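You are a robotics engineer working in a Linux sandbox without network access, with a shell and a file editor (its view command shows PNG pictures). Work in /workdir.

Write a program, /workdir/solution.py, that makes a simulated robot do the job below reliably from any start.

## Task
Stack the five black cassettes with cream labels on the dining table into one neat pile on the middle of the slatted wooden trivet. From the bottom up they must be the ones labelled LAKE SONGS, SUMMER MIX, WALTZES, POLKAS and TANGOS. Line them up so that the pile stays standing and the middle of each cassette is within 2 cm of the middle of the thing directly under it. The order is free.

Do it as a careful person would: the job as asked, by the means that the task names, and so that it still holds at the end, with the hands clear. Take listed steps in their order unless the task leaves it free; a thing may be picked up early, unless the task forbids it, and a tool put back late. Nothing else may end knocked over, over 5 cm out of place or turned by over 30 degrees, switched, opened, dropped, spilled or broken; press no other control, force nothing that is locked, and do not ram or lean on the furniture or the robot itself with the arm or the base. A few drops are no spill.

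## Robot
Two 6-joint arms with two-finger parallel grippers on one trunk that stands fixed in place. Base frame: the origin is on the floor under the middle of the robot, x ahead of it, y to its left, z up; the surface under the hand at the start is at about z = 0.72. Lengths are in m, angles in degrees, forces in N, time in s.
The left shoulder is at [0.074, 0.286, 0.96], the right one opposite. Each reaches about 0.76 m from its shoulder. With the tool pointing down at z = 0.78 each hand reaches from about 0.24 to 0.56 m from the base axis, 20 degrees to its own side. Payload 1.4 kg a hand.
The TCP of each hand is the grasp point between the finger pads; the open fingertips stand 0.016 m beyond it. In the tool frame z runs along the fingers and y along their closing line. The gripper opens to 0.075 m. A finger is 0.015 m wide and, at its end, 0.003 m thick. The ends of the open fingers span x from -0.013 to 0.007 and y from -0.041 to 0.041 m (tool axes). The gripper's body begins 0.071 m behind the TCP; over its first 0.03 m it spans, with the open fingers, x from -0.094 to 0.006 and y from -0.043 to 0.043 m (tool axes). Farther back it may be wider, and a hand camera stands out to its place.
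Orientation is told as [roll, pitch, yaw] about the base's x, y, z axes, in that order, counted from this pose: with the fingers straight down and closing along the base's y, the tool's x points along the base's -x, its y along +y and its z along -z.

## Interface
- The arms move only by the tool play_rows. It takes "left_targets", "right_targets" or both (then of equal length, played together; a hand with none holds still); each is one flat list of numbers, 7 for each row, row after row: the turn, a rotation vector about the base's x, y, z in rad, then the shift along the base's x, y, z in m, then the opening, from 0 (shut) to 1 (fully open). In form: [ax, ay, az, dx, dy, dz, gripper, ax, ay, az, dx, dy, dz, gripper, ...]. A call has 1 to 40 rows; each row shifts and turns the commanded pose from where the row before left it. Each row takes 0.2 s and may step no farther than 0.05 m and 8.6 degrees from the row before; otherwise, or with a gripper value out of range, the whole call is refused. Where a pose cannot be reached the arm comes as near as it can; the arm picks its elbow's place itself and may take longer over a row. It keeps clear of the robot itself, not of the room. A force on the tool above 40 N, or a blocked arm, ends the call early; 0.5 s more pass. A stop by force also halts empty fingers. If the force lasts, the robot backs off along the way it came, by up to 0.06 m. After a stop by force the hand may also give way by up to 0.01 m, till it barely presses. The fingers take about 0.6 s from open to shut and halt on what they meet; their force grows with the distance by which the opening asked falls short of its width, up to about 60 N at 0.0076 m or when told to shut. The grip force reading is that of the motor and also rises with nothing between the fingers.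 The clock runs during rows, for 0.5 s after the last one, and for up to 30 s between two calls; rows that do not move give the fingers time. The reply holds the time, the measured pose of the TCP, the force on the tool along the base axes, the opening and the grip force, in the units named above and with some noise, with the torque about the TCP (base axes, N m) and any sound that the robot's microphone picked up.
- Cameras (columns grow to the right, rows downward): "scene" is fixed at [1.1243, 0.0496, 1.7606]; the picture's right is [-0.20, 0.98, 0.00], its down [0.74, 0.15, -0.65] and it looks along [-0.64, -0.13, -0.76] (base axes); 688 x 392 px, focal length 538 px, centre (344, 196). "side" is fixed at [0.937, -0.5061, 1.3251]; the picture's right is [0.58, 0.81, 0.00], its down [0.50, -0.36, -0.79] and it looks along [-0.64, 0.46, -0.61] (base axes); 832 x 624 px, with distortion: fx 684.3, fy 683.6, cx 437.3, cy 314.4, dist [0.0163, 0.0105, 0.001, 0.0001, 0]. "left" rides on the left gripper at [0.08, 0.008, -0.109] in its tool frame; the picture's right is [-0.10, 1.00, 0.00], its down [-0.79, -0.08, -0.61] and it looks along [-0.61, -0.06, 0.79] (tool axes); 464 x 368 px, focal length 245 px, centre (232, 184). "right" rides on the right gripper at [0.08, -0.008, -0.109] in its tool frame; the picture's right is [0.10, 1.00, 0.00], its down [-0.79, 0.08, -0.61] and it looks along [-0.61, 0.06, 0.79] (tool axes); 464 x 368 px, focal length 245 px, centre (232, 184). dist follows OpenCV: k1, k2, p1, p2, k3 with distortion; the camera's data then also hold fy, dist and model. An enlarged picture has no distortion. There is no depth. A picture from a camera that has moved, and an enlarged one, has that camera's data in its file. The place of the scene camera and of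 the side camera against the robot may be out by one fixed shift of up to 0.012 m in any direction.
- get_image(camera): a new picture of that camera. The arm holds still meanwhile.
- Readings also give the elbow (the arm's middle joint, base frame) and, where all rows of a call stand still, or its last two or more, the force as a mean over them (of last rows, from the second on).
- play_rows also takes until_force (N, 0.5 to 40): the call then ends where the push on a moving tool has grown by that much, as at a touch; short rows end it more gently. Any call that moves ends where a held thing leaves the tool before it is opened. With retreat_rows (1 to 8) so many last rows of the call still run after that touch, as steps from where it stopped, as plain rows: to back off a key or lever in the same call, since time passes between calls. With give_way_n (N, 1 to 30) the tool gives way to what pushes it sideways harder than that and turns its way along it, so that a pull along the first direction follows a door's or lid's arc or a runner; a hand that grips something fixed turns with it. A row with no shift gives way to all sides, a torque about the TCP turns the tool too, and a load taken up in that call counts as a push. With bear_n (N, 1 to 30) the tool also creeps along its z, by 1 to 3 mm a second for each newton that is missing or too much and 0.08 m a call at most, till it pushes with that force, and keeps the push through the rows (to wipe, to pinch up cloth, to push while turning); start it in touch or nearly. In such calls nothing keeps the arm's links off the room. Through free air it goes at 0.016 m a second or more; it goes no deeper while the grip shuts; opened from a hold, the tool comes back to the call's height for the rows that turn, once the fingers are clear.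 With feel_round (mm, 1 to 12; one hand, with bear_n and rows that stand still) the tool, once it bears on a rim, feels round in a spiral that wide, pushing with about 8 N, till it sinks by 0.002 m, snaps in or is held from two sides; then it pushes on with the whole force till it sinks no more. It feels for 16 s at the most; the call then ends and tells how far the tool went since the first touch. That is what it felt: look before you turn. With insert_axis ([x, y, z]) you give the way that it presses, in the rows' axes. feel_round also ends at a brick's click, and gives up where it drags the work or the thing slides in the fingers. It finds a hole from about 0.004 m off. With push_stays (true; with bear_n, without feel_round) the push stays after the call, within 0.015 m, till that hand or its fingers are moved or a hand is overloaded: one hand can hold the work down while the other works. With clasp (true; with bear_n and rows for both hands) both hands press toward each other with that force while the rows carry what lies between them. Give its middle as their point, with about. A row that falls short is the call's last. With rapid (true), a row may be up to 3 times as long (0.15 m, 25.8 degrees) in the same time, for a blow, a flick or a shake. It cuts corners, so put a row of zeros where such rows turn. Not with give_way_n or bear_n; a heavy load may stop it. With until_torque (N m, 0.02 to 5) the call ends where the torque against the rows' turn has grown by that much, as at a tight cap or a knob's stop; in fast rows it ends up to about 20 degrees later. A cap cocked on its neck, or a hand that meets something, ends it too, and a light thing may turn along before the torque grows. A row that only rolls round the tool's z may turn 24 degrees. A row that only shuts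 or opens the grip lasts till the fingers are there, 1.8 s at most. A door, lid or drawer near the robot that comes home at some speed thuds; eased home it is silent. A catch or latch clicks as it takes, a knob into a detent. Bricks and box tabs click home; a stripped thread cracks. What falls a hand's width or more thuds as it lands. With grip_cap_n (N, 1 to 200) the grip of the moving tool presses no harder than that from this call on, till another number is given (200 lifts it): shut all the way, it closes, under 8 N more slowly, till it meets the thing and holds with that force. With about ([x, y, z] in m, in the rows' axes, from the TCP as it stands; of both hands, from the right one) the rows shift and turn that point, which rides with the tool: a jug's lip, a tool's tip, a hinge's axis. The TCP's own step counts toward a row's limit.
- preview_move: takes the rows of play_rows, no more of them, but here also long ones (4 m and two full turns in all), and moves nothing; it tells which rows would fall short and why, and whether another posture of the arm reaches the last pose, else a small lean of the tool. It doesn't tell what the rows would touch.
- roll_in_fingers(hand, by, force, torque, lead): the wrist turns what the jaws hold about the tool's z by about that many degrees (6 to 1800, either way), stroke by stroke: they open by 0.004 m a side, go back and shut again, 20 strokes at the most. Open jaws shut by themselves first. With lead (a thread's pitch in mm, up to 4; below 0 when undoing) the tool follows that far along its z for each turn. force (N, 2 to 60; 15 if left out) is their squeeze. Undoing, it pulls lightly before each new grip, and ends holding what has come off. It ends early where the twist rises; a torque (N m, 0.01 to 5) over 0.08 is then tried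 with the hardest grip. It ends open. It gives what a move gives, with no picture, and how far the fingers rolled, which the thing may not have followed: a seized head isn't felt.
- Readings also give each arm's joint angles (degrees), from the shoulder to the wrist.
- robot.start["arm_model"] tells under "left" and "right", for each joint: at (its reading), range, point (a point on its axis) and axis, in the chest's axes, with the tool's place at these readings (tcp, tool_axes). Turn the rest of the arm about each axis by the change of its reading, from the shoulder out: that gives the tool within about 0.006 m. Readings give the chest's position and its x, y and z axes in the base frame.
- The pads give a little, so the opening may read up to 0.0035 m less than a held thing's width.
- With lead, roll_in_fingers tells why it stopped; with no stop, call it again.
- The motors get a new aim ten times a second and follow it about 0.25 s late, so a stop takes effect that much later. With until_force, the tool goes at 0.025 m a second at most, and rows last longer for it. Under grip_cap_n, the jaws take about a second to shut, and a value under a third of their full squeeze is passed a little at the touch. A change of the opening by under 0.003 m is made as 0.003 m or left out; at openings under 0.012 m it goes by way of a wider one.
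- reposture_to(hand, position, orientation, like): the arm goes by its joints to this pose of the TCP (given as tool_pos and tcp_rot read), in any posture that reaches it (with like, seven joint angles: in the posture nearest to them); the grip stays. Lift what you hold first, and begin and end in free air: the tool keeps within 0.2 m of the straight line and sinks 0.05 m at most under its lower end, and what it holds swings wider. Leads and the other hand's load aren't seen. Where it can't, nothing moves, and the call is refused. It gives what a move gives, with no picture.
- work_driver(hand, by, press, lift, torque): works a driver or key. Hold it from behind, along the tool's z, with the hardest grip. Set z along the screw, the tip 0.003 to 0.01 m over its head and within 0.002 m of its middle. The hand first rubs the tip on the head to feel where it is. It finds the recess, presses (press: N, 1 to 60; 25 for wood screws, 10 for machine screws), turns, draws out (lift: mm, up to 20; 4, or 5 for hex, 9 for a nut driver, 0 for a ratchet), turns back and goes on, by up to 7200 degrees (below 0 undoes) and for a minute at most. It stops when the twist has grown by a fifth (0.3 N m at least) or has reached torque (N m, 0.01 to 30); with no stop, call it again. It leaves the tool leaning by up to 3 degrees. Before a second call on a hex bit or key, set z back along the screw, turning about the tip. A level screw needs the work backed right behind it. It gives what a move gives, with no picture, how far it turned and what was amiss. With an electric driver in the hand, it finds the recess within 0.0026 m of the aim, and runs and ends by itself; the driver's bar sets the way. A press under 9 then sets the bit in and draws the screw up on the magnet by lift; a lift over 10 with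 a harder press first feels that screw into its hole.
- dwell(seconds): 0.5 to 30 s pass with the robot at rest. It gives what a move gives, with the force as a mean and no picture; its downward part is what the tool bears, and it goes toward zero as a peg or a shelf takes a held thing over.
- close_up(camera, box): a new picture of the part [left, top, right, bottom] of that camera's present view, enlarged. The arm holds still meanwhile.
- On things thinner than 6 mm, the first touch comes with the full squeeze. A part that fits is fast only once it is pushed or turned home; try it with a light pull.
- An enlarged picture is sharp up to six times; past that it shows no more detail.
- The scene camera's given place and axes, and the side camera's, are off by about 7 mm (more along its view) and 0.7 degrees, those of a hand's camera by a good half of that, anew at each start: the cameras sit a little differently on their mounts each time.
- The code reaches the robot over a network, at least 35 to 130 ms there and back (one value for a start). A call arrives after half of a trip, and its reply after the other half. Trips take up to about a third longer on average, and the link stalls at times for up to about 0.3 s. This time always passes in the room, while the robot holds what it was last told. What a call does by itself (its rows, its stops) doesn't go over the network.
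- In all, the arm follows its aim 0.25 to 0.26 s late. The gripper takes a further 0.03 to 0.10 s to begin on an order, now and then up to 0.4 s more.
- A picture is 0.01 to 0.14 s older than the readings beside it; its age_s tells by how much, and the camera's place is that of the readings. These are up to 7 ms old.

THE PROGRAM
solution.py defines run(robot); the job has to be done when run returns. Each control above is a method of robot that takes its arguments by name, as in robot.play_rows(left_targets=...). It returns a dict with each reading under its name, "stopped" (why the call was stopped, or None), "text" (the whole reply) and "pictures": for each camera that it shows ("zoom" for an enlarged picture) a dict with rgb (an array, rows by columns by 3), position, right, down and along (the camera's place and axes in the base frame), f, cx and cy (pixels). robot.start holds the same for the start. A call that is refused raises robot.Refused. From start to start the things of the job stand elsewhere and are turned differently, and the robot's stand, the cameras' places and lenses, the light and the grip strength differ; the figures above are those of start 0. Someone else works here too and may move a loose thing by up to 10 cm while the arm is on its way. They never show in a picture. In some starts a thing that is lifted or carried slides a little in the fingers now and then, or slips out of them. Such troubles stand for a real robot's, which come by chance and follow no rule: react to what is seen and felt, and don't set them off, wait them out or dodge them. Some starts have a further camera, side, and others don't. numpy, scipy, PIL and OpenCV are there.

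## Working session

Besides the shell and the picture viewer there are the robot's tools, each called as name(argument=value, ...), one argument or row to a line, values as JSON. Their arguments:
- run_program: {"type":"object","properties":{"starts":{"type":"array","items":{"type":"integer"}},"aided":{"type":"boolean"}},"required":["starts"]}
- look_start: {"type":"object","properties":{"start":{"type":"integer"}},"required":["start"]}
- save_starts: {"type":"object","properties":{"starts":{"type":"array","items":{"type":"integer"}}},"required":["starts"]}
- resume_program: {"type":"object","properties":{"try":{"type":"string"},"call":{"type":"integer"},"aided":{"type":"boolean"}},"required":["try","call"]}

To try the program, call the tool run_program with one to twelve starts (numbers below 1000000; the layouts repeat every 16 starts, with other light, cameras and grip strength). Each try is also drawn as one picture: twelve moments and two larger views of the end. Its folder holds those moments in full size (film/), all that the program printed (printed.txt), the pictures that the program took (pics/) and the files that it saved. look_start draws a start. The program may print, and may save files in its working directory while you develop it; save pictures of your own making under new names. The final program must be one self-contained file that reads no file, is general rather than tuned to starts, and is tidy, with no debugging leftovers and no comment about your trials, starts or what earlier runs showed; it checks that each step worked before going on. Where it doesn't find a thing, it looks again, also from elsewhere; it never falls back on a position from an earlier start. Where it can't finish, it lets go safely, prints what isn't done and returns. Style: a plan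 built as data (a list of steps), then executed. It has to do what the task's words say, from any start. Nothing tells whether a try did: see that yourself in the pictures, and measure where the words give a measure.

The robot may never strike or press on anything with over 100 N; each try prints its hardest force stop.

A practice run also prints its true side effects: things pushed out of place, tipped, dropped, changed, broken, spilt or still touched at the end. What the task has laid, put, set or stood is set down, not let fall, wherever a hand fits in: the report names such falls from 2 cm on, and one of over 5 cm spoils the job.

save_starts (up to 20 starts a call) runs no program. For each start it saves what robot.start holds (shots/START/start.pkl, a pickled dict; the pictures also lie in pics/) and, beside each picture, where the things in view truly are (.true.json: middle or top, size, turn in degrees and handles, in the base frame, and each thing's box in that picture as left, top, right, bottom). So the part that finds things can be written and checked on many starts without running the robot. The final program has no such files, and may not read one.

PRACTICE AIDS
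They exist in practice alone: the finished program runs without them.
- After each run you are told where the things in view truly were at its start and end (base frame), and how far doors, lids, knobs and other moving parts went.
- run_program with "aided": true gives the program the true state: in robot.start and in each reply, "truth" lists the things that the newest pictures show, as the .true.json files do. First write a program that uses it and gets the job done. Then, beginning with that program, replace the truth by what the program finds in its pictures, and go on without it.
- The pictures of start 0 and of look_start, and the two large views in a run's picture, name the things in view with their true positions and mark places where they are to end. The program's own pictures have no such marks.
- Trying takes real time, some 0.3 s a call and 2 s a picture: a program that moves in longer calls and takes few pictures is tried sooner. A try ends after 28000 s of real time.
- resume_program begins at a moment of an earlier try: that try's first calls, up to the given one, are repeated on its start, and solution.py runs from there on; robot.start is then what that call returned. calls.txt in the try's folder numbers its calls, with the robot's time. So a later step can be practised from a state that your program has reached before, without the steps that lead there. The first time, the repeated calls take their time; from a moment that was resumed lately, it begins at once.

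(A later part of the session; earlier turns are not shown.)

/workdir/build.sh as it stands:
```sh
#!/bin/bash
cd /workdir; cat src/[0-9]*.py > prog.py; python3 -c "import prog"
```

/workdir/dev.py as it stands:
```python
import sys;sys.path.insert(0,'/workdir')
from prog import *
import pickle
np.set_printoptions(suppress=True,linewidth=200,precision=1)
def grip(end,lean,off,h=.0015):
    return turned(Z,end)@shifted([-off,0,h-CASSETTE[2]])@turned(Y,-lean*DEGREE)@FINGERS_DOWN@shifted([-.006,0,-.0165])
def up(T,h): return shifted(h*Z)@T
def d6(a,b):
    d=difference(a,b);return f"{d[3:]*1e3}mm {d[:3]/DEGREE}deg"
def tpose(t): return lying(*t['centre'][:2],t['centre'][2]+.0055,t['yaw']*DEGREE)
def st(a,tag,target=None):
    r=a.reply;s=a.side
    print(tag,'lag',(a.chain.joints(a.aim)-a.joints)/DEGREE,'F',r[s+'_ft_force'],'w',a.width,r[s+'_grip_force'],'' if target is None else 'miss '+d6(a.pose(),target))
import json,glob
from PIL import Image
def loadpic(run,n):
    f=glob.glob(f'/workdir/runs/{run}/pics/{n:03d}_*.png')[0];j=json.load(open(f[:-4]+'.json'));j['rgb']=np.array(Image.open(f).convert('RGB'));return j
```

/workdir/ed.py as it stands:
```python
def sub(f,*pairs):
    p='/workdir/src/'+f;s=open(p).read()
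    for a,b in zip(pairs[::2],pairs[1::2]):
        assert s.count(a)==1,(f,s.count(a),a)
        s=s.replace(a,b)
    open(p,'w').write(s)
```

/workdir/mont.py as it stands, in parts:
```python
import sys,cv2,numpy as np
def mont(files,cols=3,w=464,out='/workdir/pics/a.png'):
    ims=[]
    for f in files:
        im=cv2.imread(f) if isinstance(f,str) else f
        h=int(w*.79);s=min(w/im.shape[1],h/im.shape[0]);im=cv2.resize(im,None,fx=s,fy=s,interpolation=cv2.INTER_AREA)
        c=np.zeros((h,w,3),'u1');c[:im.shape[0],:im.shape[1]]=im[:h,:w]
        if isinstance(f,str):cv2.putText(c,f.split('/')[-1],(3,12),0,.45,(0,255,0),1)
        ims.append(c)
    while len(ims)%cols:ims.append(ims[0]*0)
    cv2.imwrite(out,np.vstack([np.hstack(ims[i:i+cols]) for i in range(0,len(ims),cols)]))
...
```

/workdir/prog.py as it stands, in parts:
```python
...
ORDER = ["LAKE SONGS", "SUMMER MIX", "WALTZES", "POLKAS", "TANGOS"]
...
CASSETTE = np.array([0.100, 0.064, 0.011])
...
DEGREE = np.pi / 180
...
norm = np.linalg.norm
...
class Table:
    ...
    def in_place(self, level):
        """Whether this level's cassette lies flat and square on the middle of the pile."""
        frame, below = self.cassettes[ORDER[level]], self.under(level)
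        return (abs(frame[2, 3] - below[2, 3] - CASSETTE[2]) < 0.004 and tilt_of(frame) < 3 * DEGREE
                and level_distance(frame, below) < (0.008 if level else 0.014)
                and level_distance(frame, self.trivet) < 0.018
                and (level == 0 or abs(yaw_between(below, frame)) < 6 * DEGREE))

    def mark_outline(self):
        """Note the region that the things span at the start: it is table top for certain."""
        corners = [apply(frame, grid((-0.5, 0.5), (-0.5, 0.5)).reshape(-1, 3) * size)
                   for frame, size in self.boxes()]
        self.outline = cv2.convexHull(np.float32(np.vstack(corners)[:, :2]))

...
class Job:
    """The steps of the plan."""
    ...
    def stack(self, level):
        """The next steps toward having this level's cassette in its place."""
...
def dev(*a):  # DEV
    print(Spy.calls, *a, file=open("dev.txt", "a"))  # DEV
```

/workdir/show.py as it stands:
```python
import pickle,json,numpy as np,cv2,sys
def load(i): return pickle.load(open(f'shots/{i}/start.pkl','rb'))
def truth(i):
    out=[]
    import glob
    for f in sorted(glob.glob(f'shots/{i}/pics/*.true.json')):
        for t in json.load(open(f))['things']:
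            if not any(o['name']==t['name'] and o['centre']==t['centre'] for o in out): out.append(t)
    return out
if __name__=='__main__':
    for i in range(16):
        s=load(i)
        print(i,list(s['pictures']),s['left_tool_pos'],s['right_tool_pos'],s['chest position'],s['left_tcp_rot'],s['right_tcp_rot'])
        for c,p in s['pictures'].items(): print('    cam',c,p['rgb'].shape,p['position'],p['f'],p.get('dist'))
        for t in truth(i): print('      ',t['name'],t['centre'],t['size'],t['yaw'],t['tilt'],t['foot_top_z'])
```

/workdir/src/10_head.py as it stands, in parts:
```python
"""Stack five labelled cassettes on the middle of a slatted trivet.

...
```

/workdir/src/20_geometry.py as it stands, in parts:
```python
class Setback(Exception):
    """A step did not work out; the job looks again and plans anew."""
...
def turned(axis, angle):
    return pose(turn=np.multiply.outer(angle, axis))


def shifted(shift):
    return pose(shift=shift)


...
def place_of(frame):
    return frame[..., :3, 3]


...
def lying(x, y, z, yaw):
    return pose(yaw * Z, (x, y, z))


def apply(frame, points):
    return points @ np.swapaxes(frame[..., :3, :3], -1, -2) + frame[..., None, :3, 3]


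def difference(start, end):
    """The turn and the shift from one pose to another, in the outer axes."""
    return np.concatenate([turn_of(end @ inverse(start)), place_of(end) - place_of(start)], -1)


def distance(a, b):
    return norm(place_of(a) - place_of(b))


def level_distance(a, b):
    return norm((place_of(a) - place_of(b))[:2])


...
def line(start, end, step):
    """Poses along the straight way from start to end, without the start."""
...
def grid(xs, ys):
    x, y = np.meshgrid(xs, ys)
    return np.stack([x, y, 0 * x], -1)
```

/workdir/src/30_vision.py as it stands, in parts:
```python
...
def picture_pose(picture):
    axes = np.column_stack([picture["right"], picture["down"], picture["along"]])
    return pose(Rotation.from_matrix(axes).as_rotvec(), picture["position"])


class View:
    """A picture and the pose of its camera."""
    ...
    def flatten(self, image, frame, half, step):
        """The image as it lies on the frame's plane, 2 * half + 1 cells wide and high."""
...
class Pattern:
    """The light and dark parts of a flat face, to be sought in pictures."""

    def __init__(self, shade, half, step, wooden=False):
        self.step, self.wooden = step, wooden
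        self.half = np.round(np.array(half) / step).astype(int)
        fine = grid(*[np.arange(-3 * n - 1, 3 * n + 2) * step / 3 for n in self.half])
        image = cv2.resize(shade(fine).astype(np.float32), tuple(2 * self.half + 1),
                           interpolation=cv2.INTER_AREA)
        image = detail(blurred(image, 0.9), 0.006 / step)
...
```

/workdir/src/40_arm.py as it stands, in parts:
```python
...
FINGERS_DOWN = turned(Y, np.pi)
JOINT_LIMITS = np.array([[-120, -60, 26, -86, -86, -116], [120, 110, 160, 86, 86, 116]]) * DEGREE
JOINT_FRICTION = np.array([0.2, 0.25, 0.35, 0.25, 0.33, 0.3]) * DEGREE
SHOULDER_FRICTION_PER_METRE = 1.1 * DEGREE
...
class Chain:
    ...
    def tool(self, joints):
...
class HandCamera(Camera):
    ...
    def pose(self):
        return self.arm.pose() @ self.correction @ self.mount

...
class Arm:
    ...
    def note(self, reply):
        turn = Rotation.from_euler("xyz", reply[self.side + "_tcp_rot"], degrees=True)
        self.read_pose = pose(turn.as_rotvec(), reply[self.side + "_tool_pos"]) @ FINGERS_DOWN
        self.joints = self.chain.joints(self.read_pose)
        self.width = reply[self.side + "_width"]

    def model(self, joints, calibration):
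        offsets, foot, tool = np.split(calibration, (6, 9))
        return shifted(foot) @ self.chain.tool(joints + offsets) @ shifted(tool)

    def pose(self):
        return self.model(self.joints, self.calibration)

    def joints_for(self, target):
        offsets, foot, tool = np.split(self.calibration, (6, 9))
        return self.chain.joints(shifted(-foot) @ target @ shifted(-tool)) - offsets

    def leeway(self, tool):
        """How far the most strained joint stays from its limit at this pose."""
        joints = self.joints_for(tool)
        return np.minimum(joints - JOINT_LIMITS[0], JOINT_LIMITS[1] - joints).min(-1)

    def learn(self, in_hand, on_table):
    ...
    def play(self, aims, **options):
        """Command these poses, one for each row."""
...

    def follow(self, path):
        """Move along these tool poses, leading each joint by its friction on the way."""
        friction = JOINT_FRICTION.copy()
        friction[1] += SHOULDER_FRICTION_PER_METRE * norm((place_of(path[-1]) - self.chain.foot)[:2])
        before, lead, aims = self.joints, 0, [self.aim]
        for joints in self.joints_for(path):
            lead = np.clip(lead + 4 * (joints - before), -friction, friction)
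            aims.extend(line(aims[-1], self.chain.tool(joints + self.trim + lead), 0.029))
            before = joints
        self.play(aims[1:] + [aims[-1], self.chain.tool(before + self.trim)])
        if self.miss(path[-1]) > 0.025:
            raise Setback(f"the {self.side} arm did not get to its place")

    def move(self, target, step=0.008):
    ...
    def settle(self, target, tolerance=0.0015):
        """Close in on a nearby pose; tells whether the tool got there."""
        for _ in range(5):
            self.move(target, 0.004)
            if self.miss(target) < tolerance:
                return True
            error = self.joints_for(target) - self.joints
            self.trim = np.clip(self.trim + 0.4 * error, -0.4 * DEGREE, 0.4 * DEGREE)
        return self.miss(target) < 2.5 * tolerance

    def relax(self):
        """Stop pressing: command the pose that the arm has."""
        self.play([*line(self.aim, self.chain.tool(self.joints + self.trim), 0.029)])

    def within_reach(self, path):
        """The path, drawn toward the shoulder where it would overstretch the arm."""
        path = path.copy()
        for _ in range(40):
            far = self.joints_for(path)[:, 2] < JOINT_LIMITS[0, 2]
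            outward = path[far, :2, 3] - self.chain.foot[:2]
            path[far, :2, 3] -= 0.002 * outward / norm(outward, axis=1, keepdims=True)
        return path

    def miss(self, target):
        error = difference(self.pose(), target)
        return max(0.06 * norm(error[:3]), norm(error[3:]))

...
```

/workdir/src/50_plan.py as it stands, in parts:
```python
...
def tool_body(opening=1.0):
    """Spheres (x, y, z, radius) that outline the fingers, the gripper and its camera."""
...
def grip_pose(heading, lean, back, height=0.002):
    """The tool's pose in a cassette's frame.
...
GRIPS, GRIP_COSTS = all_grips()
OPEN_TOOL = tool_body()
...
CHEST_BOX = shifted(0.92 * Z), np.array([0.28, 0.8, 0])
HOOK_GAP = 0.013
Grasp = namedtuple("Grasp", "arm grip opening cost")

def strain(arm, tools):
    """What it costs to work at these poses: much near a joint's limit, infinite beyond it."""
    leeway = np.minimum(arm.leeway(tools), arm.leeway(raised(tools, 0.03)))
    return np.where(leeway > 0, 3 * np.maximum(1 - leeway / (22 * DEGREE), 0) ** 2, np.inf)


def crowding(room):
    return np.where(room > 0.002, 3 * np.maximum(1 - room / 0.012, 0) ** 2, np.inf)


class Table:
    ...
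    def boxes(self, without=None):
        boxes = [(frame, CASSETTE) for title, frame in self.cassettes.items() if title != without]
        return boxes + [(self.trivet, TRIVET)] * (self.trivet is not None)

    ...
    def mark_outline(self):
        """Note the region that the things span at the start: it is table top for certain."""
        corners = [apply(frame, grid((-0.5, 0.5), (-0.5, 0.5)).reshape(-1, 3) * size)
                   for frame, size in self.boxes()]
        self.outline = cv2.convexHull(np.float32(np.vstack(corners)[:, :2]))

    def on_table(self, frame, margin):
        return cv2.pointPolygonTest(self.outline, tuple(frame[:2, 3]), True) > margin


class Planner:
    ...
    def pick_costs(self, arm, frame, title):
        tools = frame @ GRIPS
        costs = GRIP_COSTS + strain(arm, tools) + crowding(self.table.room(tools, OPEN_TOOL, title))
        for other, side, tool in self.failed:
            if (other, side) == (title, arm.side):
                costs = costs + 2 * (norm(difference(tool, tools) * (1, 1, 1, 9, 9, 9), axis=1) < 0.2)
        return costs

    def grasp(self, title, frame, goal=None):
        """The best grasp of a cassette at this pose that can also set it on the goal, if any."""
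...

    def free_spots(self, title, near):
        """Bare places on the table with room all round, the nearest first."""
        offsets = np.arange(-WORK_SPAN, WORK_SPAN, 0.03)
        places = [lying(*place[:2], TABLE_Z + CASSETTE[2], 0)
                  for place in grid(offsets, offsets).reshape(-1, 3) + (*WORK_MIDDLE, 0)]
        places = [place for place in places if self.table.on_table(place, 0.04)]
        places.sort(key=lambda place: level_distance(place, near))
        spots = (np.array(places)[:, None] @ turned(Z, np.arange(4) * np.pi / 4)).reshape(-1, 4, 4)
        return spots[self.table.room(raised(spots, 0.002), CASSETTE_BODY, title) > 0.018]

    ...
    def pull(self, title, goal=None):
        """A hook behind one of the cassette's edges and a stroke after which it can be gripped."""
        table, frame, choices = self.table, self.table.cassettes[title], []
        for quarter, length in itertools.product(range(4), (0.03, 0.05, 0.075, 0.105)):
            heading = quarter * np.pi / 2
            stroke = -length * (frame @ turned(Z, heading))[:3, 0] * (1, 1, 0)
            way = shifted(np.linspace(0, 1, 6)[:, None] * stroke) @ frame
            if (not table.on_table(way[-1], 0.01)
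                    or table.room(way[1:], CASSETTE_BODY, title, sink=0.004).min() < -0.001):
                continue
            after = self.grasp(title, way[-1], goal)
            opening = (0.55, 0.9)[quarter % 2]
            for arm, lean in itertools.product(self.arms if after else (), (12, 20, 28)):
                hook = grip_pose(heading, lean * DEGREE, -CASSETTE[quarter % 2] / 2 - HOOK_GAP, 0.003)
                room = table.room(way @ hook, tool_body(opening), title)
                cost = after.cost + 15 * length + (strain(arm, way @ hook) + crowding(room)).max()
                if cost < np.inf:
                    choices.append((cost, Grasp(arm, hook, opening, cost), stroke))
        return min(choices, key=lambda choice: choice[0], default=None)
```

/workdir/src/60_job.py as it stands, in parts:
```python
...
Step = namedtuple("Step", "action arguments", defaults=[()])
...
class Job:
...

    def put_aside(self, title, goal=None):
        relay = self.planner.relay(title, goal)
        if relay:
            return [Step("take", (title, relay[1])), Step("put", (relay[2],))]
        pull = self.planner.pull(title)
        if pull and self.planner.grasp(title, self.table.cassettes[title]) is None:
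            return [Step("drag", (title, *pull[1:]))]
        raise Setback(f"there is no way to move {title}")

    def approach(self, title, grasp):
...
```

```bash
cd /workdir; python - <<'E'
from ed import sub
sub('40_arm.py',
"JOINT_LIMITS = np.array([[-120, -60, 26, -86, -86, -116], [120, 110, 160, 86, 86, 116]]) * DEGREE\n",
"""# The joints' working range, short of their stops and of a stretched elbow, and the give beyond it.
JOINT_LIMITS = np.array([[-120, -60, 45, -82, -82, -112], [120, 110, 160, 82, 82, 112]]) * DEGREE
JOINT_GIVE = 5 * DEGREE
JOINT_STEP = np.array([5, 5, 6, 6, 8, 8]) * DEGREE
""",
'''    def leeway(self, tool):
        """How far the most strained joint stays from its limit at this pose."""
        joints = self.joints_for(tool)
        return np.minimum(joints - JOINT_LIMITS[0], JOINT_LIMITS[1] - joints).min(-1)
''','''    def leeways(self, tool):
        """How far each joint stays from its limits at this pose, both as read and truly."""
        joints = np.array([self.joints_for(tool), self.chain.joints(tool)])
        return np.minimum(joints - JOINT_LIMITS[0], JOINT_LIMITS[1] - joints).min(0)

    def leeway(self, tool):
        return self.leeways(tool).min(-1)
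''',
'''        before, lead, aims = self.joints, 0, [self.aim]
        for joints in self.joints_for(path):
            lead = np.clip(lead + 4 * (joints - before), -friction, friction)
            aims.extend(line(aims[-1], self.chain.tool(joints + self.trim + lead), 0.029))
            before = joints
        self.play(aims[1:] + [aims[-1], self.chain.tool(before + self.trim)])
''','''        before, lead, aims = self.joints, 0, [self.aim]
        for after in self.joints_for(path):
            rows = int(np.abs((after - before) / JOINT_STEP).max()) + 1
            lead = np.clip(lead + 4 * (after - before), -friction, friction)
            for joints in np.linspace(before, after, rows + 1)[1:]:
                aims.extend(line(aims[-1], self.aim_for(joints + lead), 0.029))
            before = after
        self.play(aims[1:] + [aims[-1], self.aim_for(before)])
''',
'''    def follow(self, path):''','''    def aim_for(self, joints):
        """The command for these joint angles; the robot would shift one that it can't reach."""
        low, high = JOINT_LIMITS
        return self.chain.tool(np.clip(joints + self.trim, low - JOINT_GIVE, high + JOINT_GIVE))

    def follow(self, path):''',
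"self.play([*line(self.aim, self.chain.tool(self.joints + self.trim), 0.029)])",
"self.play([*line(self.aim, self.aim_for(self.joints), 0.029)])",
'''        """The path, drawn toward the shoulder where it would overstretch the arm."""
        path = path.copy()
        for _ in range(40):
            far = self.joints_for(path)[:, 2] < JOINT_LIMITS[0, 2]
            outward = path[far, :2, 3] - self.chain.foot[:2]
            path[far, :2, 3] -= 0.002 * outward / norm(outward, axis=1, keepdims=True)
        return path
''','''        """The path, drawn toward the shoulder and leant where it would overstretch the arm."""
        path = path.copy()
        for _ in range(50):
            far = self.leeways(path)[:, 2] < 0
            outward = path[far, :2, 3] - self.chain.foot[:2]
            path[far, :2, 3] -= 0.002 * outward / norm(outward, axis=1, keepdims=True)
        return self.model(np.clip(self.joints_for(path), *JOINT_LIMITS), self.calibration)

    def reset_aim(self):
        """Put the robot's commanded pose where it is meant to be, as rows only add to it."""
        angles = Rotation.from_matrix((self.aim @ FINGERS_DOWN)[:3, :3]).as_euler("xyz", degrees=True)
        self.note(self.robot.reposture_to(hand=self.side, position=place_of(self.aim).tolist(),
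                                          orientation=angles.tolist(), like=self.readings))
''',
'''        self.width = reply[self.side + "_width"]
''','''        self.readings = list(reply[self.side + "_joint angles"])
        self.width = reply[self.side + "_width"]
''',
'''            if self.miss(target) < tolerance:
''','''            dev("      settle", d6(target, self.pose()), (self.chain.joints(self.aim) - self.joints) / DEGREE, self.joints / DEGREE)  # DEV
            if self.miss(target) < tolerance:
''')
E
./build.sh
cat > plansim.py <<'E'
from dev import *
import show,sys,time
class Fake:
    def __init__(s,st):s.start=st
def layout(i):
    T=show.truth(i);cs=[t for t in T if t['name']=='cassette'];tv=[t for t in T if 'trivet' in t['name']][0]
    return [lying(*t['centre'][:2],.731,t['yaw']*DEGREE) for t in cs],lying(*tv['centre'][:2],.728,tv['yaw']*DEGREE)
def sim(i,wr,moved=None):
    job=Job(Fake(show.load(i)));cs,tv=layout(i);tb=job.table
    tb.cassettes=dict(zip(ORDER,cs));tb.trivet=tv;tb.mark_outline()
    if moved is not None:tb.cassettes[ORDER[moved[0]]]=shifted(moved[1])@cs[moved[0]]
    for a in job.arms.values():a.calibration[3]=wr*DEGREE;a.calibration[6]=wr*.0044
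    out=[]
    for level in range(5):
        for k in range(5):
            try:steps=job.stack(level)
            except Setback as e:out.append('FAIL '+str(e));return out
            s=steps[0];t,g=s.arguments[:2];tag=f"{t[0]}{g.arm.side[0]}{np.arccos(-g.grip[2,2])/DEGREE:.0f}/{g.cost:.1f}"
            if s.action=='drag':tb.cassettes[t]=shifted(s.arguments[2])@tb.cassettes[t];out.append('pull%.0f:'%(norm(s.arguments[2])*1e3)+tag)
            else:
                tb.cassettes[t]=steps[1].arguments[0]
                if tb.in_place(level):tb.stacked+=1;out.append(tag);break
                out.append('relay:'+tag)
        else:out.append('FAIL loop');return out
    out.append('in %.0f'%(level_distance(tb.cassettes[ORDER[0]],tv)*1e3))
    return out
if __name__=='__main__':
  for i in range(16):
    for wr in (-6,0,6):
        t=time.time();print(i,wr,*sim(i,wr),'(%.0fs)'%(time.time()-t))
E
python plansim.py; rm -f dev.txt
```

```text
0 -6 Ll48/2.6 Sr32/1.0 Wr32/1.1 Pr32/1.1 Tr32/1.2 in 0 (0s)
0 0 Ll48/2.2 Sr24/0.8 Wr24/0.8 Pr24/0.8 Tr24/0.8 in 0 (0s)
0 6 Ll48/2.2 Sr24/0.8 Wr24/0.8 Pr24/0.8 Tr24/1.3 in 0 (0s)
1 -6 Ll36/1.5 Sr36/2.1 Wl36/1.4 Pl36/1.4 Tl36/1.4 in 0 (0s)
1 0 Ll28/1.1 Sr32/1.2 Wl32/1.0 Pl32/1.0 Tl32/1.1 in 0 (0s)
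1 6 Ll28/1.1 Sr32/1.2 Wl32/1.0 Pl32/1.0 Tl32/1.1 in 0 (0s)
2 -6 Ll32/1.2 Sr36/2.1 Wr36/1.4 Pl36/1.3 Tr36/1.4 in 0 (0s)
2 0 Ll28/0.9 Sr32/1.6 Wl28/0.9 Pl28/0.9 Tr32/1.2 in 0 (0s)
2 6 Ll28/0.9 Sr32/1.7 Wr32/1.2 Pl28/0.9 Tr32/1.2 in 0 (0s)
3 -6 Ll44/2.6 Sr36/1.5 Wr36/1.4 Pr36/1.5 Tl48/3.7 in 0 (0s)
3 0 Ll36/1.9 Sr32/1.1 Wr32/1.1 Pr32/1.2 Tr32/2.4 in 0 (0s)
3 6 Ll36/1.9 Sr32/1.1 Wr32/1.1 Pr32/1.2 Tr32/2.6 in 0 (0s)
4 -6 relay:Ll20/3.2 Lr48/3.2 pull30:Sr28/5.7 Sr48/5.2 Wr48/3.2 Pr48/3.2 Tr48/3.8 in 0 (10s)
4 0 pull50:Ll12/6.6 Ll48/5.7 Sr48/6.3 Wr48/4.4 Pr48/4.7 Tr48/5.6 in 8 (4s)
4 6 pull75:Ll12/6.7 Ll48/5.4 Sr48/6.5 Wr48/4.4 Pr48/4.7 Tr48/5.7 in 8 (4s)
5 -6 pull50:Ll28/2.9 Ll36/1.6 pull30:Sr28/3.0 Sr44/2.4 Wl36/1.6 Pl40/1.5 Tr44/2.0 in 0 (1s)
5 0 Ll32/2.4 Sr36/1.9 Wl32/1.4 Pl36/1.3 Tr36/1.4 in 0 (0s)
5 6 Ll32/2.4 Sr36/1.9 Wr36/1.4 Pl36/1.3 Tr36/1.4 in 0 (0s)
6 -6 Ll48/2.6 Sr44/2.5 Wr44/1.9 Pr44/1.9 Tr44/2.0 in 0 (0s)
6 0 Ll44/2.0 Sr36/1.7 Wr40/1.5 Pr40/1.5 Tr40/1.6 in 0 (0s)
6 6 Ll44/2.0 Sr36/1.7 Wr40/1.5 Pr40/1.5 Tr40/1.6 in 0 (0s)
7 -6 FAIL there is no way to move LAKE SONGS (1s)
7 0 pull50:Ll28/8.2 Ll48/7.2 FAIL there is no way to move SUMMER MIX (2s)
7 6 pull50:Ll28/8.4 Ll48/7.4 FAIL there is no way to move SUMMER MIX (2s)
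8 -6 pull50:Ll28/4.3 Ll44/2.8 Sr36/1.7 Wr36/1.4 Pr36/1.4 Tr40/2.0 in 0 (1s)
8 0 Ll44/3.7 Sr28/1.1 Wr28/1.0 Pr32/1.0 Tr32/1.8 in 0 (0s)
8 6 Ll44/3.7 Sr28/1.1 Wr28/1.0 Pr32/1.0 Tl44/1.9 in 0 (0s)
9 -6 pull50:Ll28/4.7 Ll48/2.5 Sr40/2.3 Wr40/1.6 Pr40/1.6 Tr40/1.8 in 0 (1s)
9 0 Ll44/3.2 Sr32/1.6 Wr36/1.3 Pr36/1.3 Tr36/1.3 in 0 (0s)
9 6 Ll44/3.2 Sr32/1.6 Wr36/1.3 Pr36/1.3 Tr36/1.3 in 0 (0s)
10 -6 Ll48/5.2 Sr40/2.9 Wr48/2.9 Pr44/2.2 Tl48/3.0 in 0 (1s)
10 0 Ll48/2.9 Sr36/1.9 Wr48/2.2 Pr36/1.6 Tr36/2.1 in 0 (0s)
10 6 Ll44/2.9 Sr36/2.0 Wr48/2.2 Pr36/2.1 Tr36/2.2 in 0 (0s)
11 -6 Ll44/3.3 FAIL there is no way to move SUMMER MIX (1s)
11 0 Ll40/2.3 Sr40/3.4 Wl44/1.9 Pl44/1.9 Tr44/2.5 in 0 (0s)
11 6 Ll40/2.3 Sr40/3.4 Wl44/1.9 Pl44/1.9 Tr44/2.6 in 0 (0s)
12 -6 FAIL there is no way to move LAKE SONGS (1s)
12 0 pull75:Ll28/9.7 Ll48/5.8 Sr48/4.3 Wr48/3.9 Pl48/3.9 Tl48/4.0 in 0 (2s)
12 6 pull75:Ll28/9.9 Ll48/6.0 Sr48/4.3 Wr48/3.9 Pl48/3.9 Tl48/4.0 in 0 (2s)
13 -6 pull30:Ll28/4.3 Ll44/3.8 FAIL there is no way to move SUMMER MIX (1s)
13 0 Ll44/3.2 FAIL there is no way to move SUMMER MIX (1s)
13 6 Ll44/3.2 FAIL there is no way to move SUMMER MIX (1s)
14 -6 Ll44/1.9 Sr36/3.1 Wr40/1.6 Pr40/1.6 Tr40/1.6 in 0 (0s)
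14 0 Ll40/1.6 Sr32/1.2 Wr32/1.1 Pr32/1.1 Tr32/1.2 in 0 (0s)
14 6 Ll40/1.6 Sr32/1.2 Wr32/1.1 Pr32/1.1 Tr32/1.2 in 0 (0s)
15 -6 pull30:Ll28/8.2 pull30:Ll12/6.3 Ll48/5.8 Sr44/3.7 Wr44/2.1 Pr48/2.2 Tr48/2.2 in 0 (2s)
15 0 Ll48/5.3 Sr36/1.9 Wr36/1.4 Pr36/1.4 Tr36/1.4 in 0 (1s)
15 6 Ll48/5.4 Sr36/2.0 Wr36/1.4 Pr36/1.4 Tr36/1.4 in 0 (1s)
```

```bash
cd /workdir; cat > t10.py <<'E'
from plansim import *
tiles=[]
for i in range(16):
    cs,tv=layout(i);im=np.full((330,400,3),255,np.uint8)
    def px(p):return np.int32(np.stack([200-p[...,1]*450,400-p[...,0]*480],-1))
    for f,s,n in [(c,CASSETTE,t[0]) for c,t in zip(cs,ORDER)]+[(tv,TRIVET,'')]:
        c=apply(f,np.array([(-1,-1,0),(1,-1,0),(1,1,0),(-1,1,0)])*s/2);cv2.polylines(im,[px(c)],True,(0,0,0) if n else (0,120,200),1)
        cv2.putText(im,n+' %.2f'%f[0,3],tuple(px(place_of(f))+(-22,4)),0,.36,(200,0,0))
    cv2.putText(im,str(i),(5,20),0,.7,(0,0,255));cv2.rectangle(im,(0,0),(399,329),(128,128,128))
    tiles.append(im)
cv2.imwrite('pics/a.png',np.vstack([np.hstack(tiles[k:k+4]) for k in range(0,16,4)]))
E
python t10.py
```

```text
(no output)
```

View /workdir/pics/a.png

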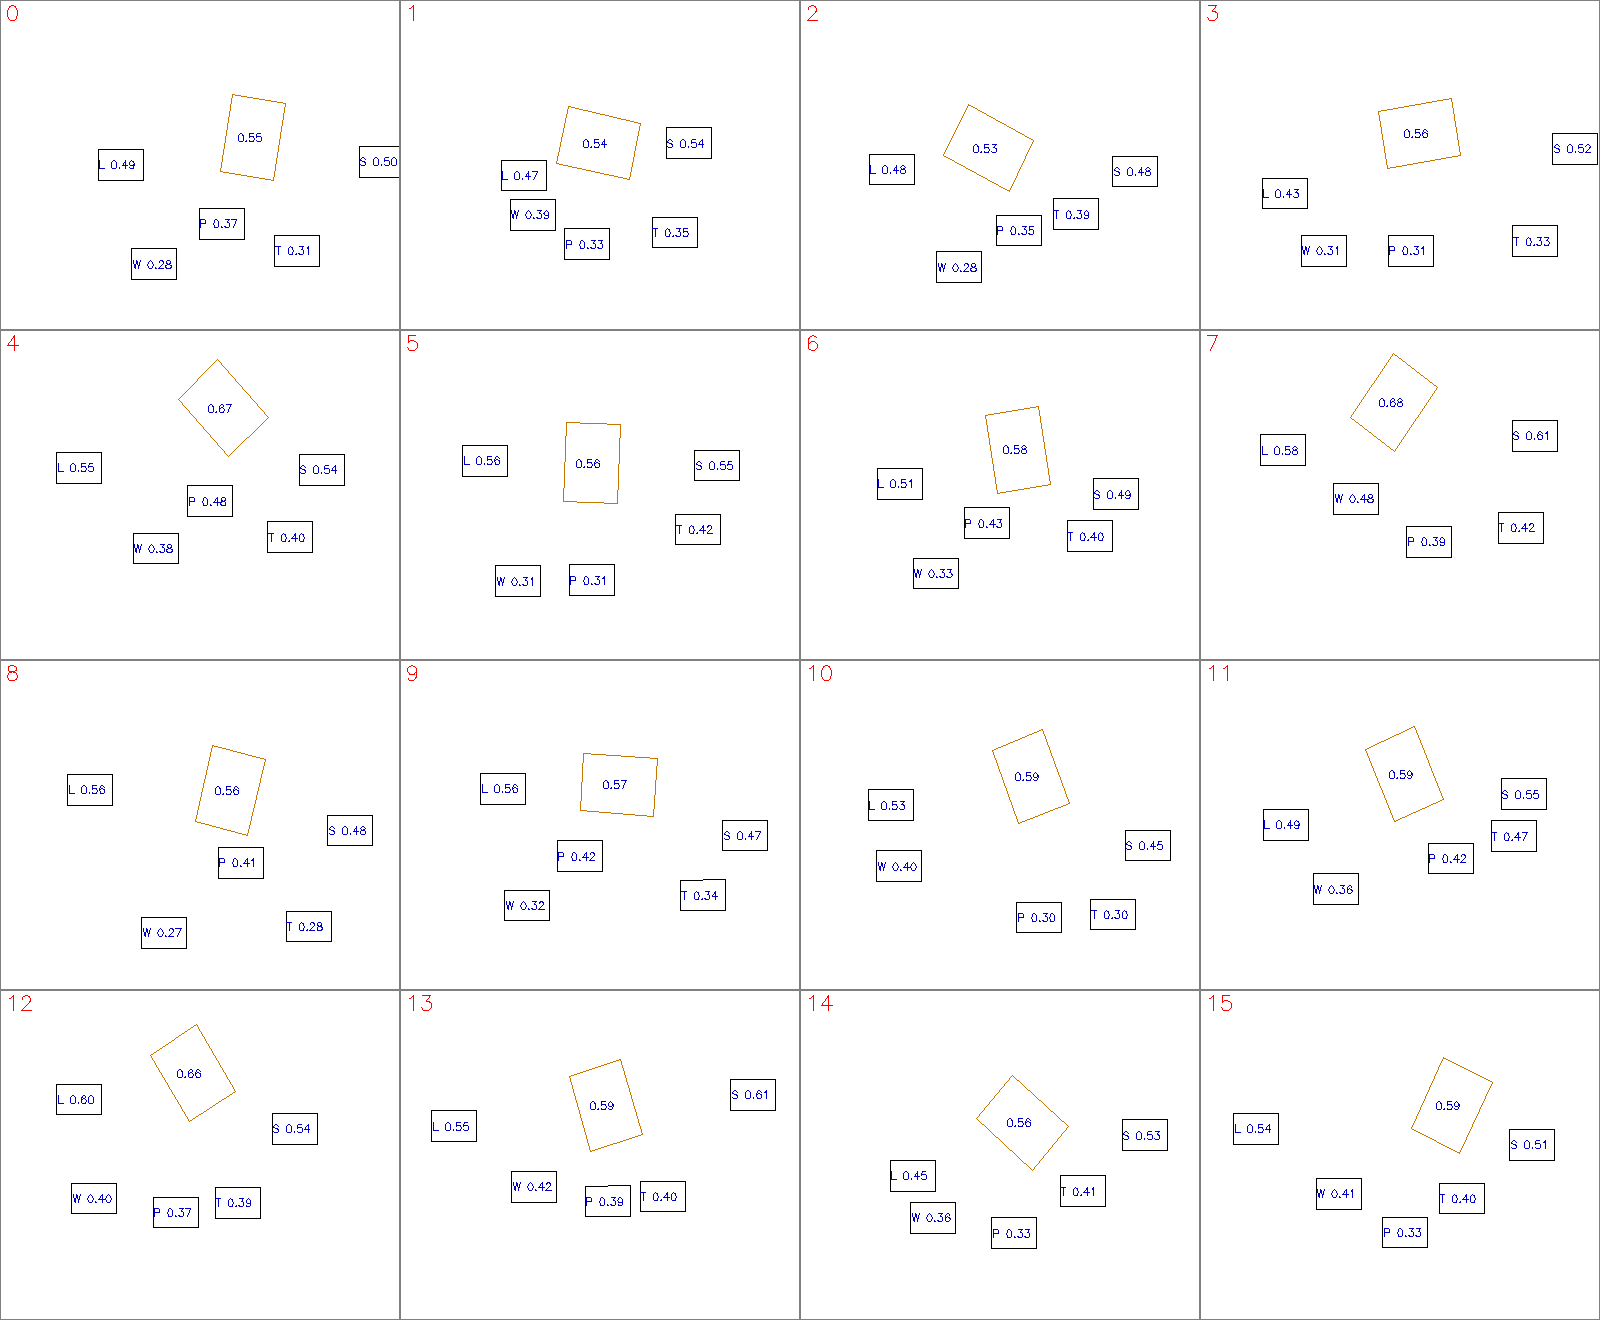

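```bash
cd /workdir; cat > t10.py <<'E'
from plansim import *
tiles=[]
for i in range(16):
    s=show.load(i);p=s['pictures']['scene'];v=View(p,picture_pose(p))
    im=v.flatten(v.rgb,lying(.55,0,.72,np.pi/2)@turned(X,0),(195,150),.004).astype(np.uint8)[::1,::-1].copy()
    im=cv2.cvtColor(im,cv2.COLOR_RGB2BGR)
    cv2.putText(im,str(i),(5,20),0,.7,(0,0,255));tiles.append(im)
cv2.imwrite('pics/a.png',np.vstack([np.hstack(tiles[k:k+4]) for k in range(0,16,4)]))
for i in range(16):print(i,[(t['name'],t['centre'],t['size']) for t in show.truth(i) if t['name'] not in('cassette','slatted trivet')])
E
python t10.py
```

```text
0 []
1 []
2 []
3 []
4 []
5 []
6 []
7 []
8 []
9 []
10 []
11 []
12 []
13 []
14 []
15 []
```

View /workdir/pics/a.png

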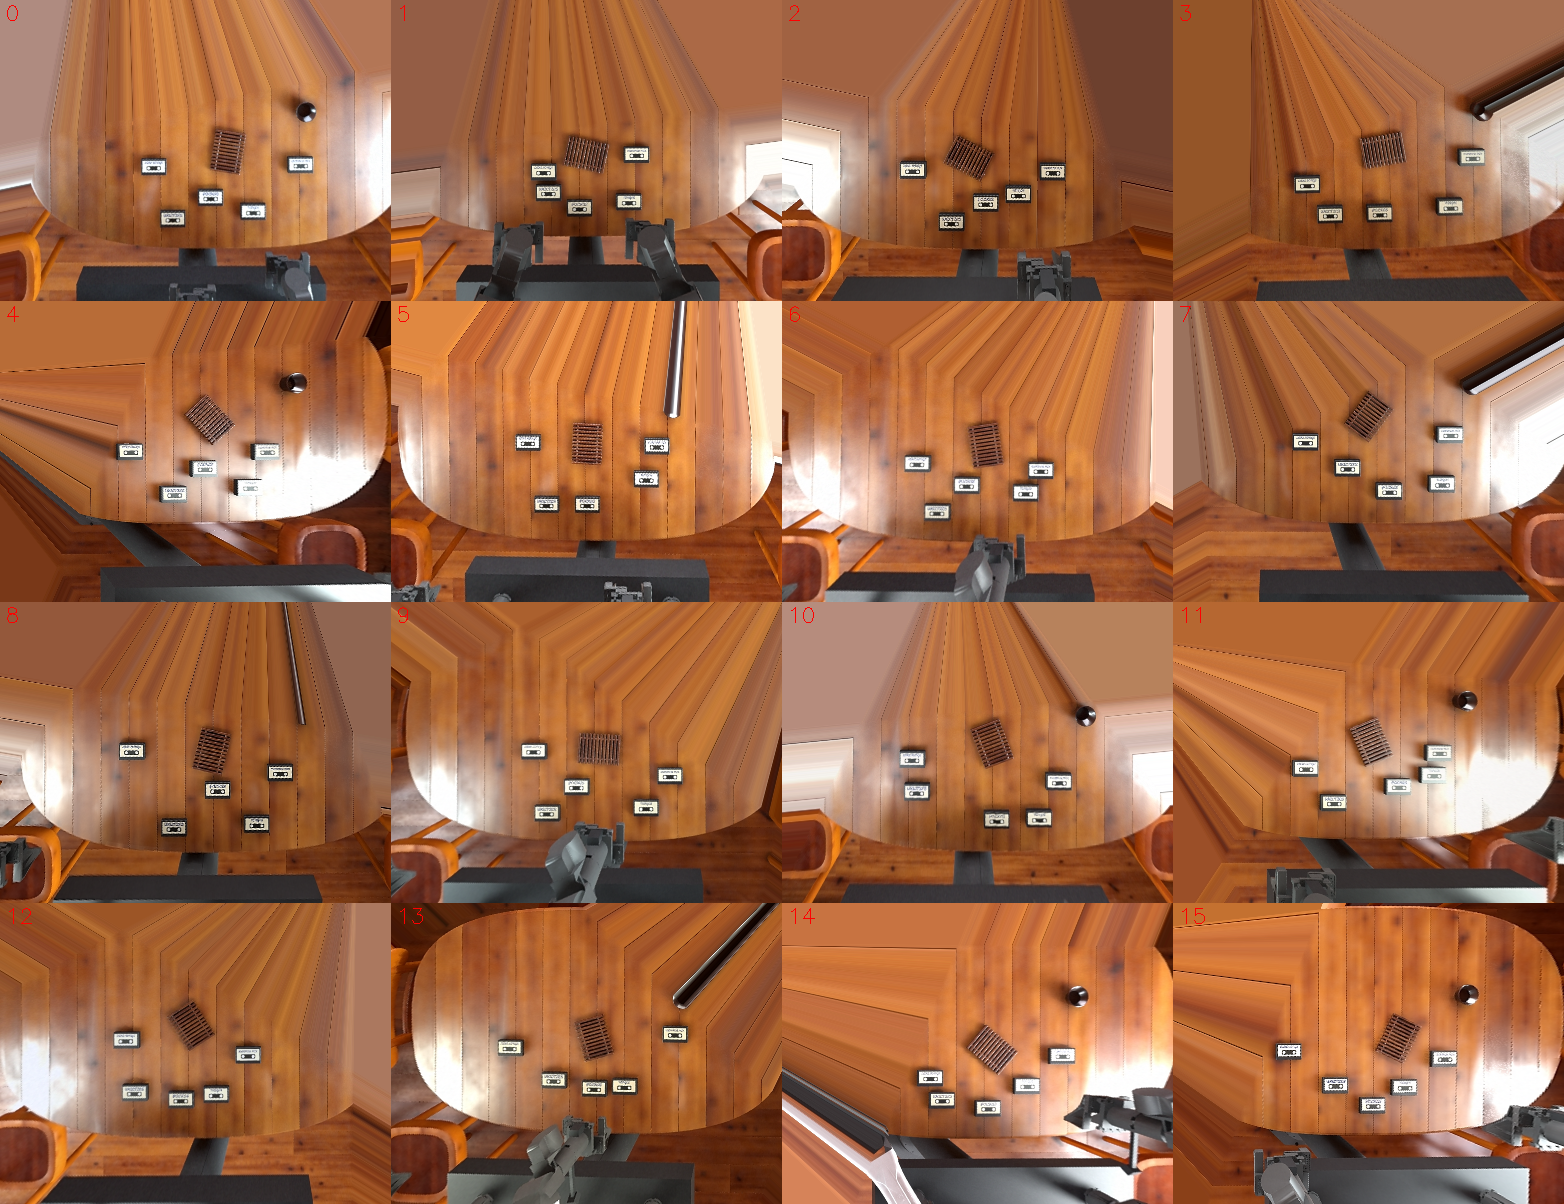

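```bash
cd /workdir; python - <<'E'
from ed import sub
sub('50_plan.py',
'''        """Note the region that the things span at the start: it is table top for certain."""
        corners = [apply(frame, grid((-0.5, 0.5), (-0.5, 0.5)).reshape(-1, 3) * size)
                   for frame, size in self.boxes()]
        self.outline = cv2.convexHull(np.float32(np.vstack(corners)[:, :2]))
''','''        """Note the table top that may be used: among the things, and before them up to the nearest."""
        corners = np.vstack([apply(frame, grid((-0.5, 0.5), (-0.5, 0.5)).reshape(-1, 3) * size)
                             for frame, size in self.boxes()])[:, :2]
        near = np.minimum(corners, (corners[:, 0].min(), np.inf))
        self.outline = cv2.convexHull(np.float32(np.vstack([corners, near])))
''',
"HOOK_GAP = 0.013\n","HOOK_GAP = 0.01\n",
'''        for quarter, length in itertools.product(range(4), (0.03, 0.05, 0.075, 0.105)):''',
'''        for quarter, length in itertools.product(range(4), (0.03, 0.05, 0.075, 0.105, 0.14)):''',
'''            for arm, lean in itertools.product(self.arms if after else (), (12, 20, 28)):
                hook = grip_pose(heading, lean * DEGREE, -CASSETTE[quarter % 2] / 2 - HOOK_GAP, 0.003)
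                room = table.room(way @ hook, tool_body(opening), title)
                cost = after.cost + 15 * length + (strain(arm, way @ hook) + crowding(room)).max()
''','''            for arm, lean in itertools.product(self.arms if after else (), np.arange(12, 45, 8) * DEGREE):
                beyond = CASSETTE[quarter % 2] / 2 + HOOK_GAP + 0.008 * np.tan(lean)
                hook = grip_pose(heading, lean, -beyond, 0.003)
                room = table.room(way @ hook, tool_body(opening), title)
                cost = (after.cost + 15 * length + lean**2 + self.tried(title, arm, frame @ hook)
                        + (strain(arm, way @ hook) + crowding(room)).max())
''',
'''        costs = GRIP_COSTS + strain(arm, tools) + crowding(self.table.room(tools, OPEN_TOOL, title))
        for other, side, tool in self.failed:
            if (other, side) == (title, arm.side):
                costs = costs + 2 * (norm(difference(tool, tools) * (1, 1, 1, 9, 9, 9), axis=1) < 0.2)
        return costs
''','''        room = self.table.room(tools, OPEN_TOOL, title)
        return GRIP_COSTS + strain(arm, tools) + crowding(room) + self.tried(title, arm, tools)

    def tried(self, title, arm, tools):
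        """What it costs to take up poses like those that have failed with this cassette."""
        return sum(2 * (norm(difference(tool, tools) * (1, 1, 1, 9, 9, 9), axis=-1) < 0.2)
                   for other, side, tool in self.failed if (other, side) == (title, arm.side))
''',
'''    def free_spots(self, title, near):
        """Bare places on the table with room all round, the nearest first."""''',
'''    def free_spots(self, title, near):
        """Bare places with room all round and away from the cassette that is due, the nearest first."""''',
'''        places = [place for place in places if self.table.on_table(place, 0.04)]
''','''        due = ORDER[min(self.table.stacked, len(ORDER) - 1)]
        places = [place for place in places if self.table.on_table(place, 0.04)
                  and (title == due or level_distance(place, self.table.cassettes[due]) > 0.2)]
''',
)
open('src/50_plan.py','a').write('''
    def blocker(self, title):
        """The nearest loose cassette without which this one could be gripped or pulled, if any."""
        cassettes = self.table.cassettes
        loose = [other for other in ORDER[self.table.stacked:] if other != title]
        for other in sorted(loose, key=lambda other: distance(cassettes[other], cassettes[title])):
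            frame = cassettes.pop(other)
            freed = self.grasp(title, cassettes[title]) or self.pull(title)
            cassettes[other] = frame
            if freed:
                return other
        return None
''')
sub('60_job.py',
'''    def put_aside(self, title, goal=None):
        relay = self.planner.relay(title, goal)
        if relay:
            return [Step("take", (title, relay[1])), Step("put", (relay[2],))]
        pull = self.planner.pull(title)
        if pull and self.planner.grasp(title, self.table.cassettes[title]) is None:
            return [Step("drag", (title, *pull[1:]))]
        raise Setback(f"there is no way to move {title}")
''','''    def put_aside(self, title, goal=None, depth=2):
        """The steps that take a cassette to a free spot, or else that make this possible."""
        relay = self.planner.relay(title, goal)
        if relay:
            return [Step("take", (title, relay[1])), Step("put", (relay[2],))]
        pull = self.planner.pull(title)
        if pull:
            return [Step("drag", (title, *pull[1:]))]
        blocker = depth and self.planner.blocker(title)
        if blocker:
            return self.put_aside(blocker, depth=depth - 1)
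        raise Setback(f"there is no way to move {title}")
''')
E
./build.sh; python plansim.py | grep -E "^(4|7|11|12|13|15) "; rm -f dev.txt
```

```text
Still running in the background as job /tmp/bash_jobs.1000/4288119a445e (pid 3268).
```

```bash
cd /workdir; kill -- -$(cat /tmp/bash_jobs.1000/4288119a445e/pid); tail -5 dev.txt; top -bn1 | head -12; timeout 200 python -u - <<'E'
from plansim import *
import cProfile,pstats
for i,wr in((11,-6),(7,0)):
    t=time.time();print(sim(i,wr),time.time()-t)
E
```

```text
top - 01:27:27 up  3:19,  0 users,  load average: 1.00, 0.89, 0.52
Tasks: 80 total, 1 running, 79 sleep, 0 d-sleep, 0 stopped, 0 zombie
%Cpu(s):  0.0 us,  2.4 sy,  0.0 ni, 97.6 id,  0.0 wa,  0.0 hi,  0.0 si,  0.0 st 
MiB Mem :   3984.7 total,   3625.2 free,    375.9 used,    215.3 buff/cache     
MiB Swap:      0.0 total,      0.0 free,      0.0 used.   3608.9 avail Mem 

  PID USER      PR  NI    VIRT    RES    SHR S  %CPU  %MEM     TIME+ COMMAND
  429 root      20   0   22792  17076   5556 S   5.0   0.4   0:28.35 python3.13
    1 root      10 -10   65508  13404   9988 S   0.0   0.3   0:29.88 process_a+
    2 root      20   0       0      0      0 S   0.0   0.0   0:00.00 kthreadd
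    3 root      20   0       0      0      0 S   0.0   0.0   0:00.00 pool_work+
    4 root       0 -20       0      0      0 I   0.0   0.0   0:00.00 kworker/R+
['Ll44/3.3', 'relay:Tr16/0.6', 'pull50:Sr36/5.1', 'Sr48/4.0', 'Wl48/2.2', 'Pl48/2.3', 'Tl48/2.3', 'in 0'] 3.6920382976531982
['pull50:Ll36/8.3', 'Ll48/7.2', 'pull75:Sr36/2.3', 'pull75:Sr12/7.4', 'Sr48/6.2', 'Wr48/5.8', 'pull30:Pr12/1.1', 'pull30:Pr12/1.1', 'pull30:Pr12/1.1', 'relay:Tr12/0.6', 'pull30:Pr12/1.1', 'FAIL loop'] 167.86406016349792bash: kill: (-3268) - No such process
tail: cannot open 'dev.txt' for reading: No such file or directory
```

```bash
cat /tmp/bash_jobs.1000/4288119a445e/stdout
```

```text
4 -6 relay:Ll20/3.2 Lr48/3.2 pull30:Sr28/5.9 Sr48/5.2 Wr48/3.2 Pr48/3.2 Tr48/3.8 in 0 (11s)
4 0 pull50:Ll12/6.6 Ll48/5.7 Sr48/6.3 Wr48/4.4 Pr48/4.7 Tr48/5.6 in 8 (4s)
4 6 Ll48/7.7 Sr48/6.5 Wr48/4.4 Pr48/4.7 Tr48/5.7 in 8 (3s)
7 -6 pull75:Ll36/8.9 Ll48/7.3 pull105:Sr44/2.8 relay:Sr16/0.6 Sl48/5.4 Wl48/5.7 Pl48/6.0 pull30:Tr12/1.1 pull30:Tr12/1.1 pull30:Tr12/1.1 pull30:Tr12/1.1 pull30:Tr12/1.1 FAIL loop (190s)
7 0 pull50:Ll36/8.3 Ll48/7.2 pull75:Sr36/2.3 pull75:Sr12/7.4 Sr48/6.2 Wr48/5.8 pull30:Pr12/1.1 pull30:Pr12/1.1 pull30:Pr12/1.1 relay:Tr12/0.6 pull30:Pr12/1.1 FAIL loop (161s)
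7 6 pull50:Ll36/8.6 Ll48/7.4 pull75:Sr36/2.3 pull105:Sr12/7.4 Sr48/5.7 Wr48/5.8 pull30:Pr12/1.1 pull30:Pr12/1.1 pull30:Pr12/1.1 relay:Tr12/0.6 pull30:Pr12/1.1 FAIL loop (178s)
11 -6 Ll44/3.3 relay:Tr16/0.6 pull50:Sr36/5.1 Sr48/4.0 Wl48/2.2 Pl48/2.3 Tl48/2.3 in 0 (4s)
11 0 Ll40/2.3 Sr40/3.4 Wl44/1.9 Pl44/1.9 Tr44/2.5 in 0 (0s)
11 6 Ll40/2.3 Sr40/3.4 Wl44/1.9 Pl44/1.9 Tr44/2.6 in 0 (0s)
12 -6 pull105:Ll44/7.9 Ll48/5.7 pull140:Sr28/5.8 Sl48/3.4 Wl48/5.2 Pl48/3.5 Tl48/3.5 in 0 (3s)
12 0 pull75:Ll36/7.4 Ll48/5.8 Sr48/4.3 Wr48/3.9 Pl48/3.9 Tl48/4.0 in 0 (3s)
12 6 pull75:Ll36/7.6 Ll48/6.0 Sr48/4.3 Wr48/3.9 Pl48/3.9 Tl48/4.0 in 0 (3s)
13 -6 pull30:Ll28/4.5 Ll44/3.8 pull105:Sr44/5.5 Sr44/3.3 Wr48/2.2 Pl48/2.2 Tl48/2.3 in 0 (2s)
13 0 Ll44/3.2 pull75:Sr44/3.7 Sr40/2.0 Wr40/1.6 Pr40/1.7 Tr40/1.7 in 0 (1s)
13 6 Ll44/3.2 pull75:Sr44/3.8 Sr40/2.1 Wr40/1.6 Pr40/1.7 Tr40/1.7 in 0 (1s)
15 -6 pull30:Ll28/8.5 pull30:Ll12/6.3 Ll48/5.8 Sr44/3.7 Wr44/2.1 Pr48/2.2 Tr48/2.2 in 0 (3s)
15 0 Ll48/5.3 Sr36/1.9 Wr36/1.4 Pr36/1.4 Tr36/1.4 in 0 (1s)
15 6 Ll48/5.4 Sr36/2.0 Wr36/1.4 Pr36/1.4 Tr36/1.4 in 0 (1s)
```

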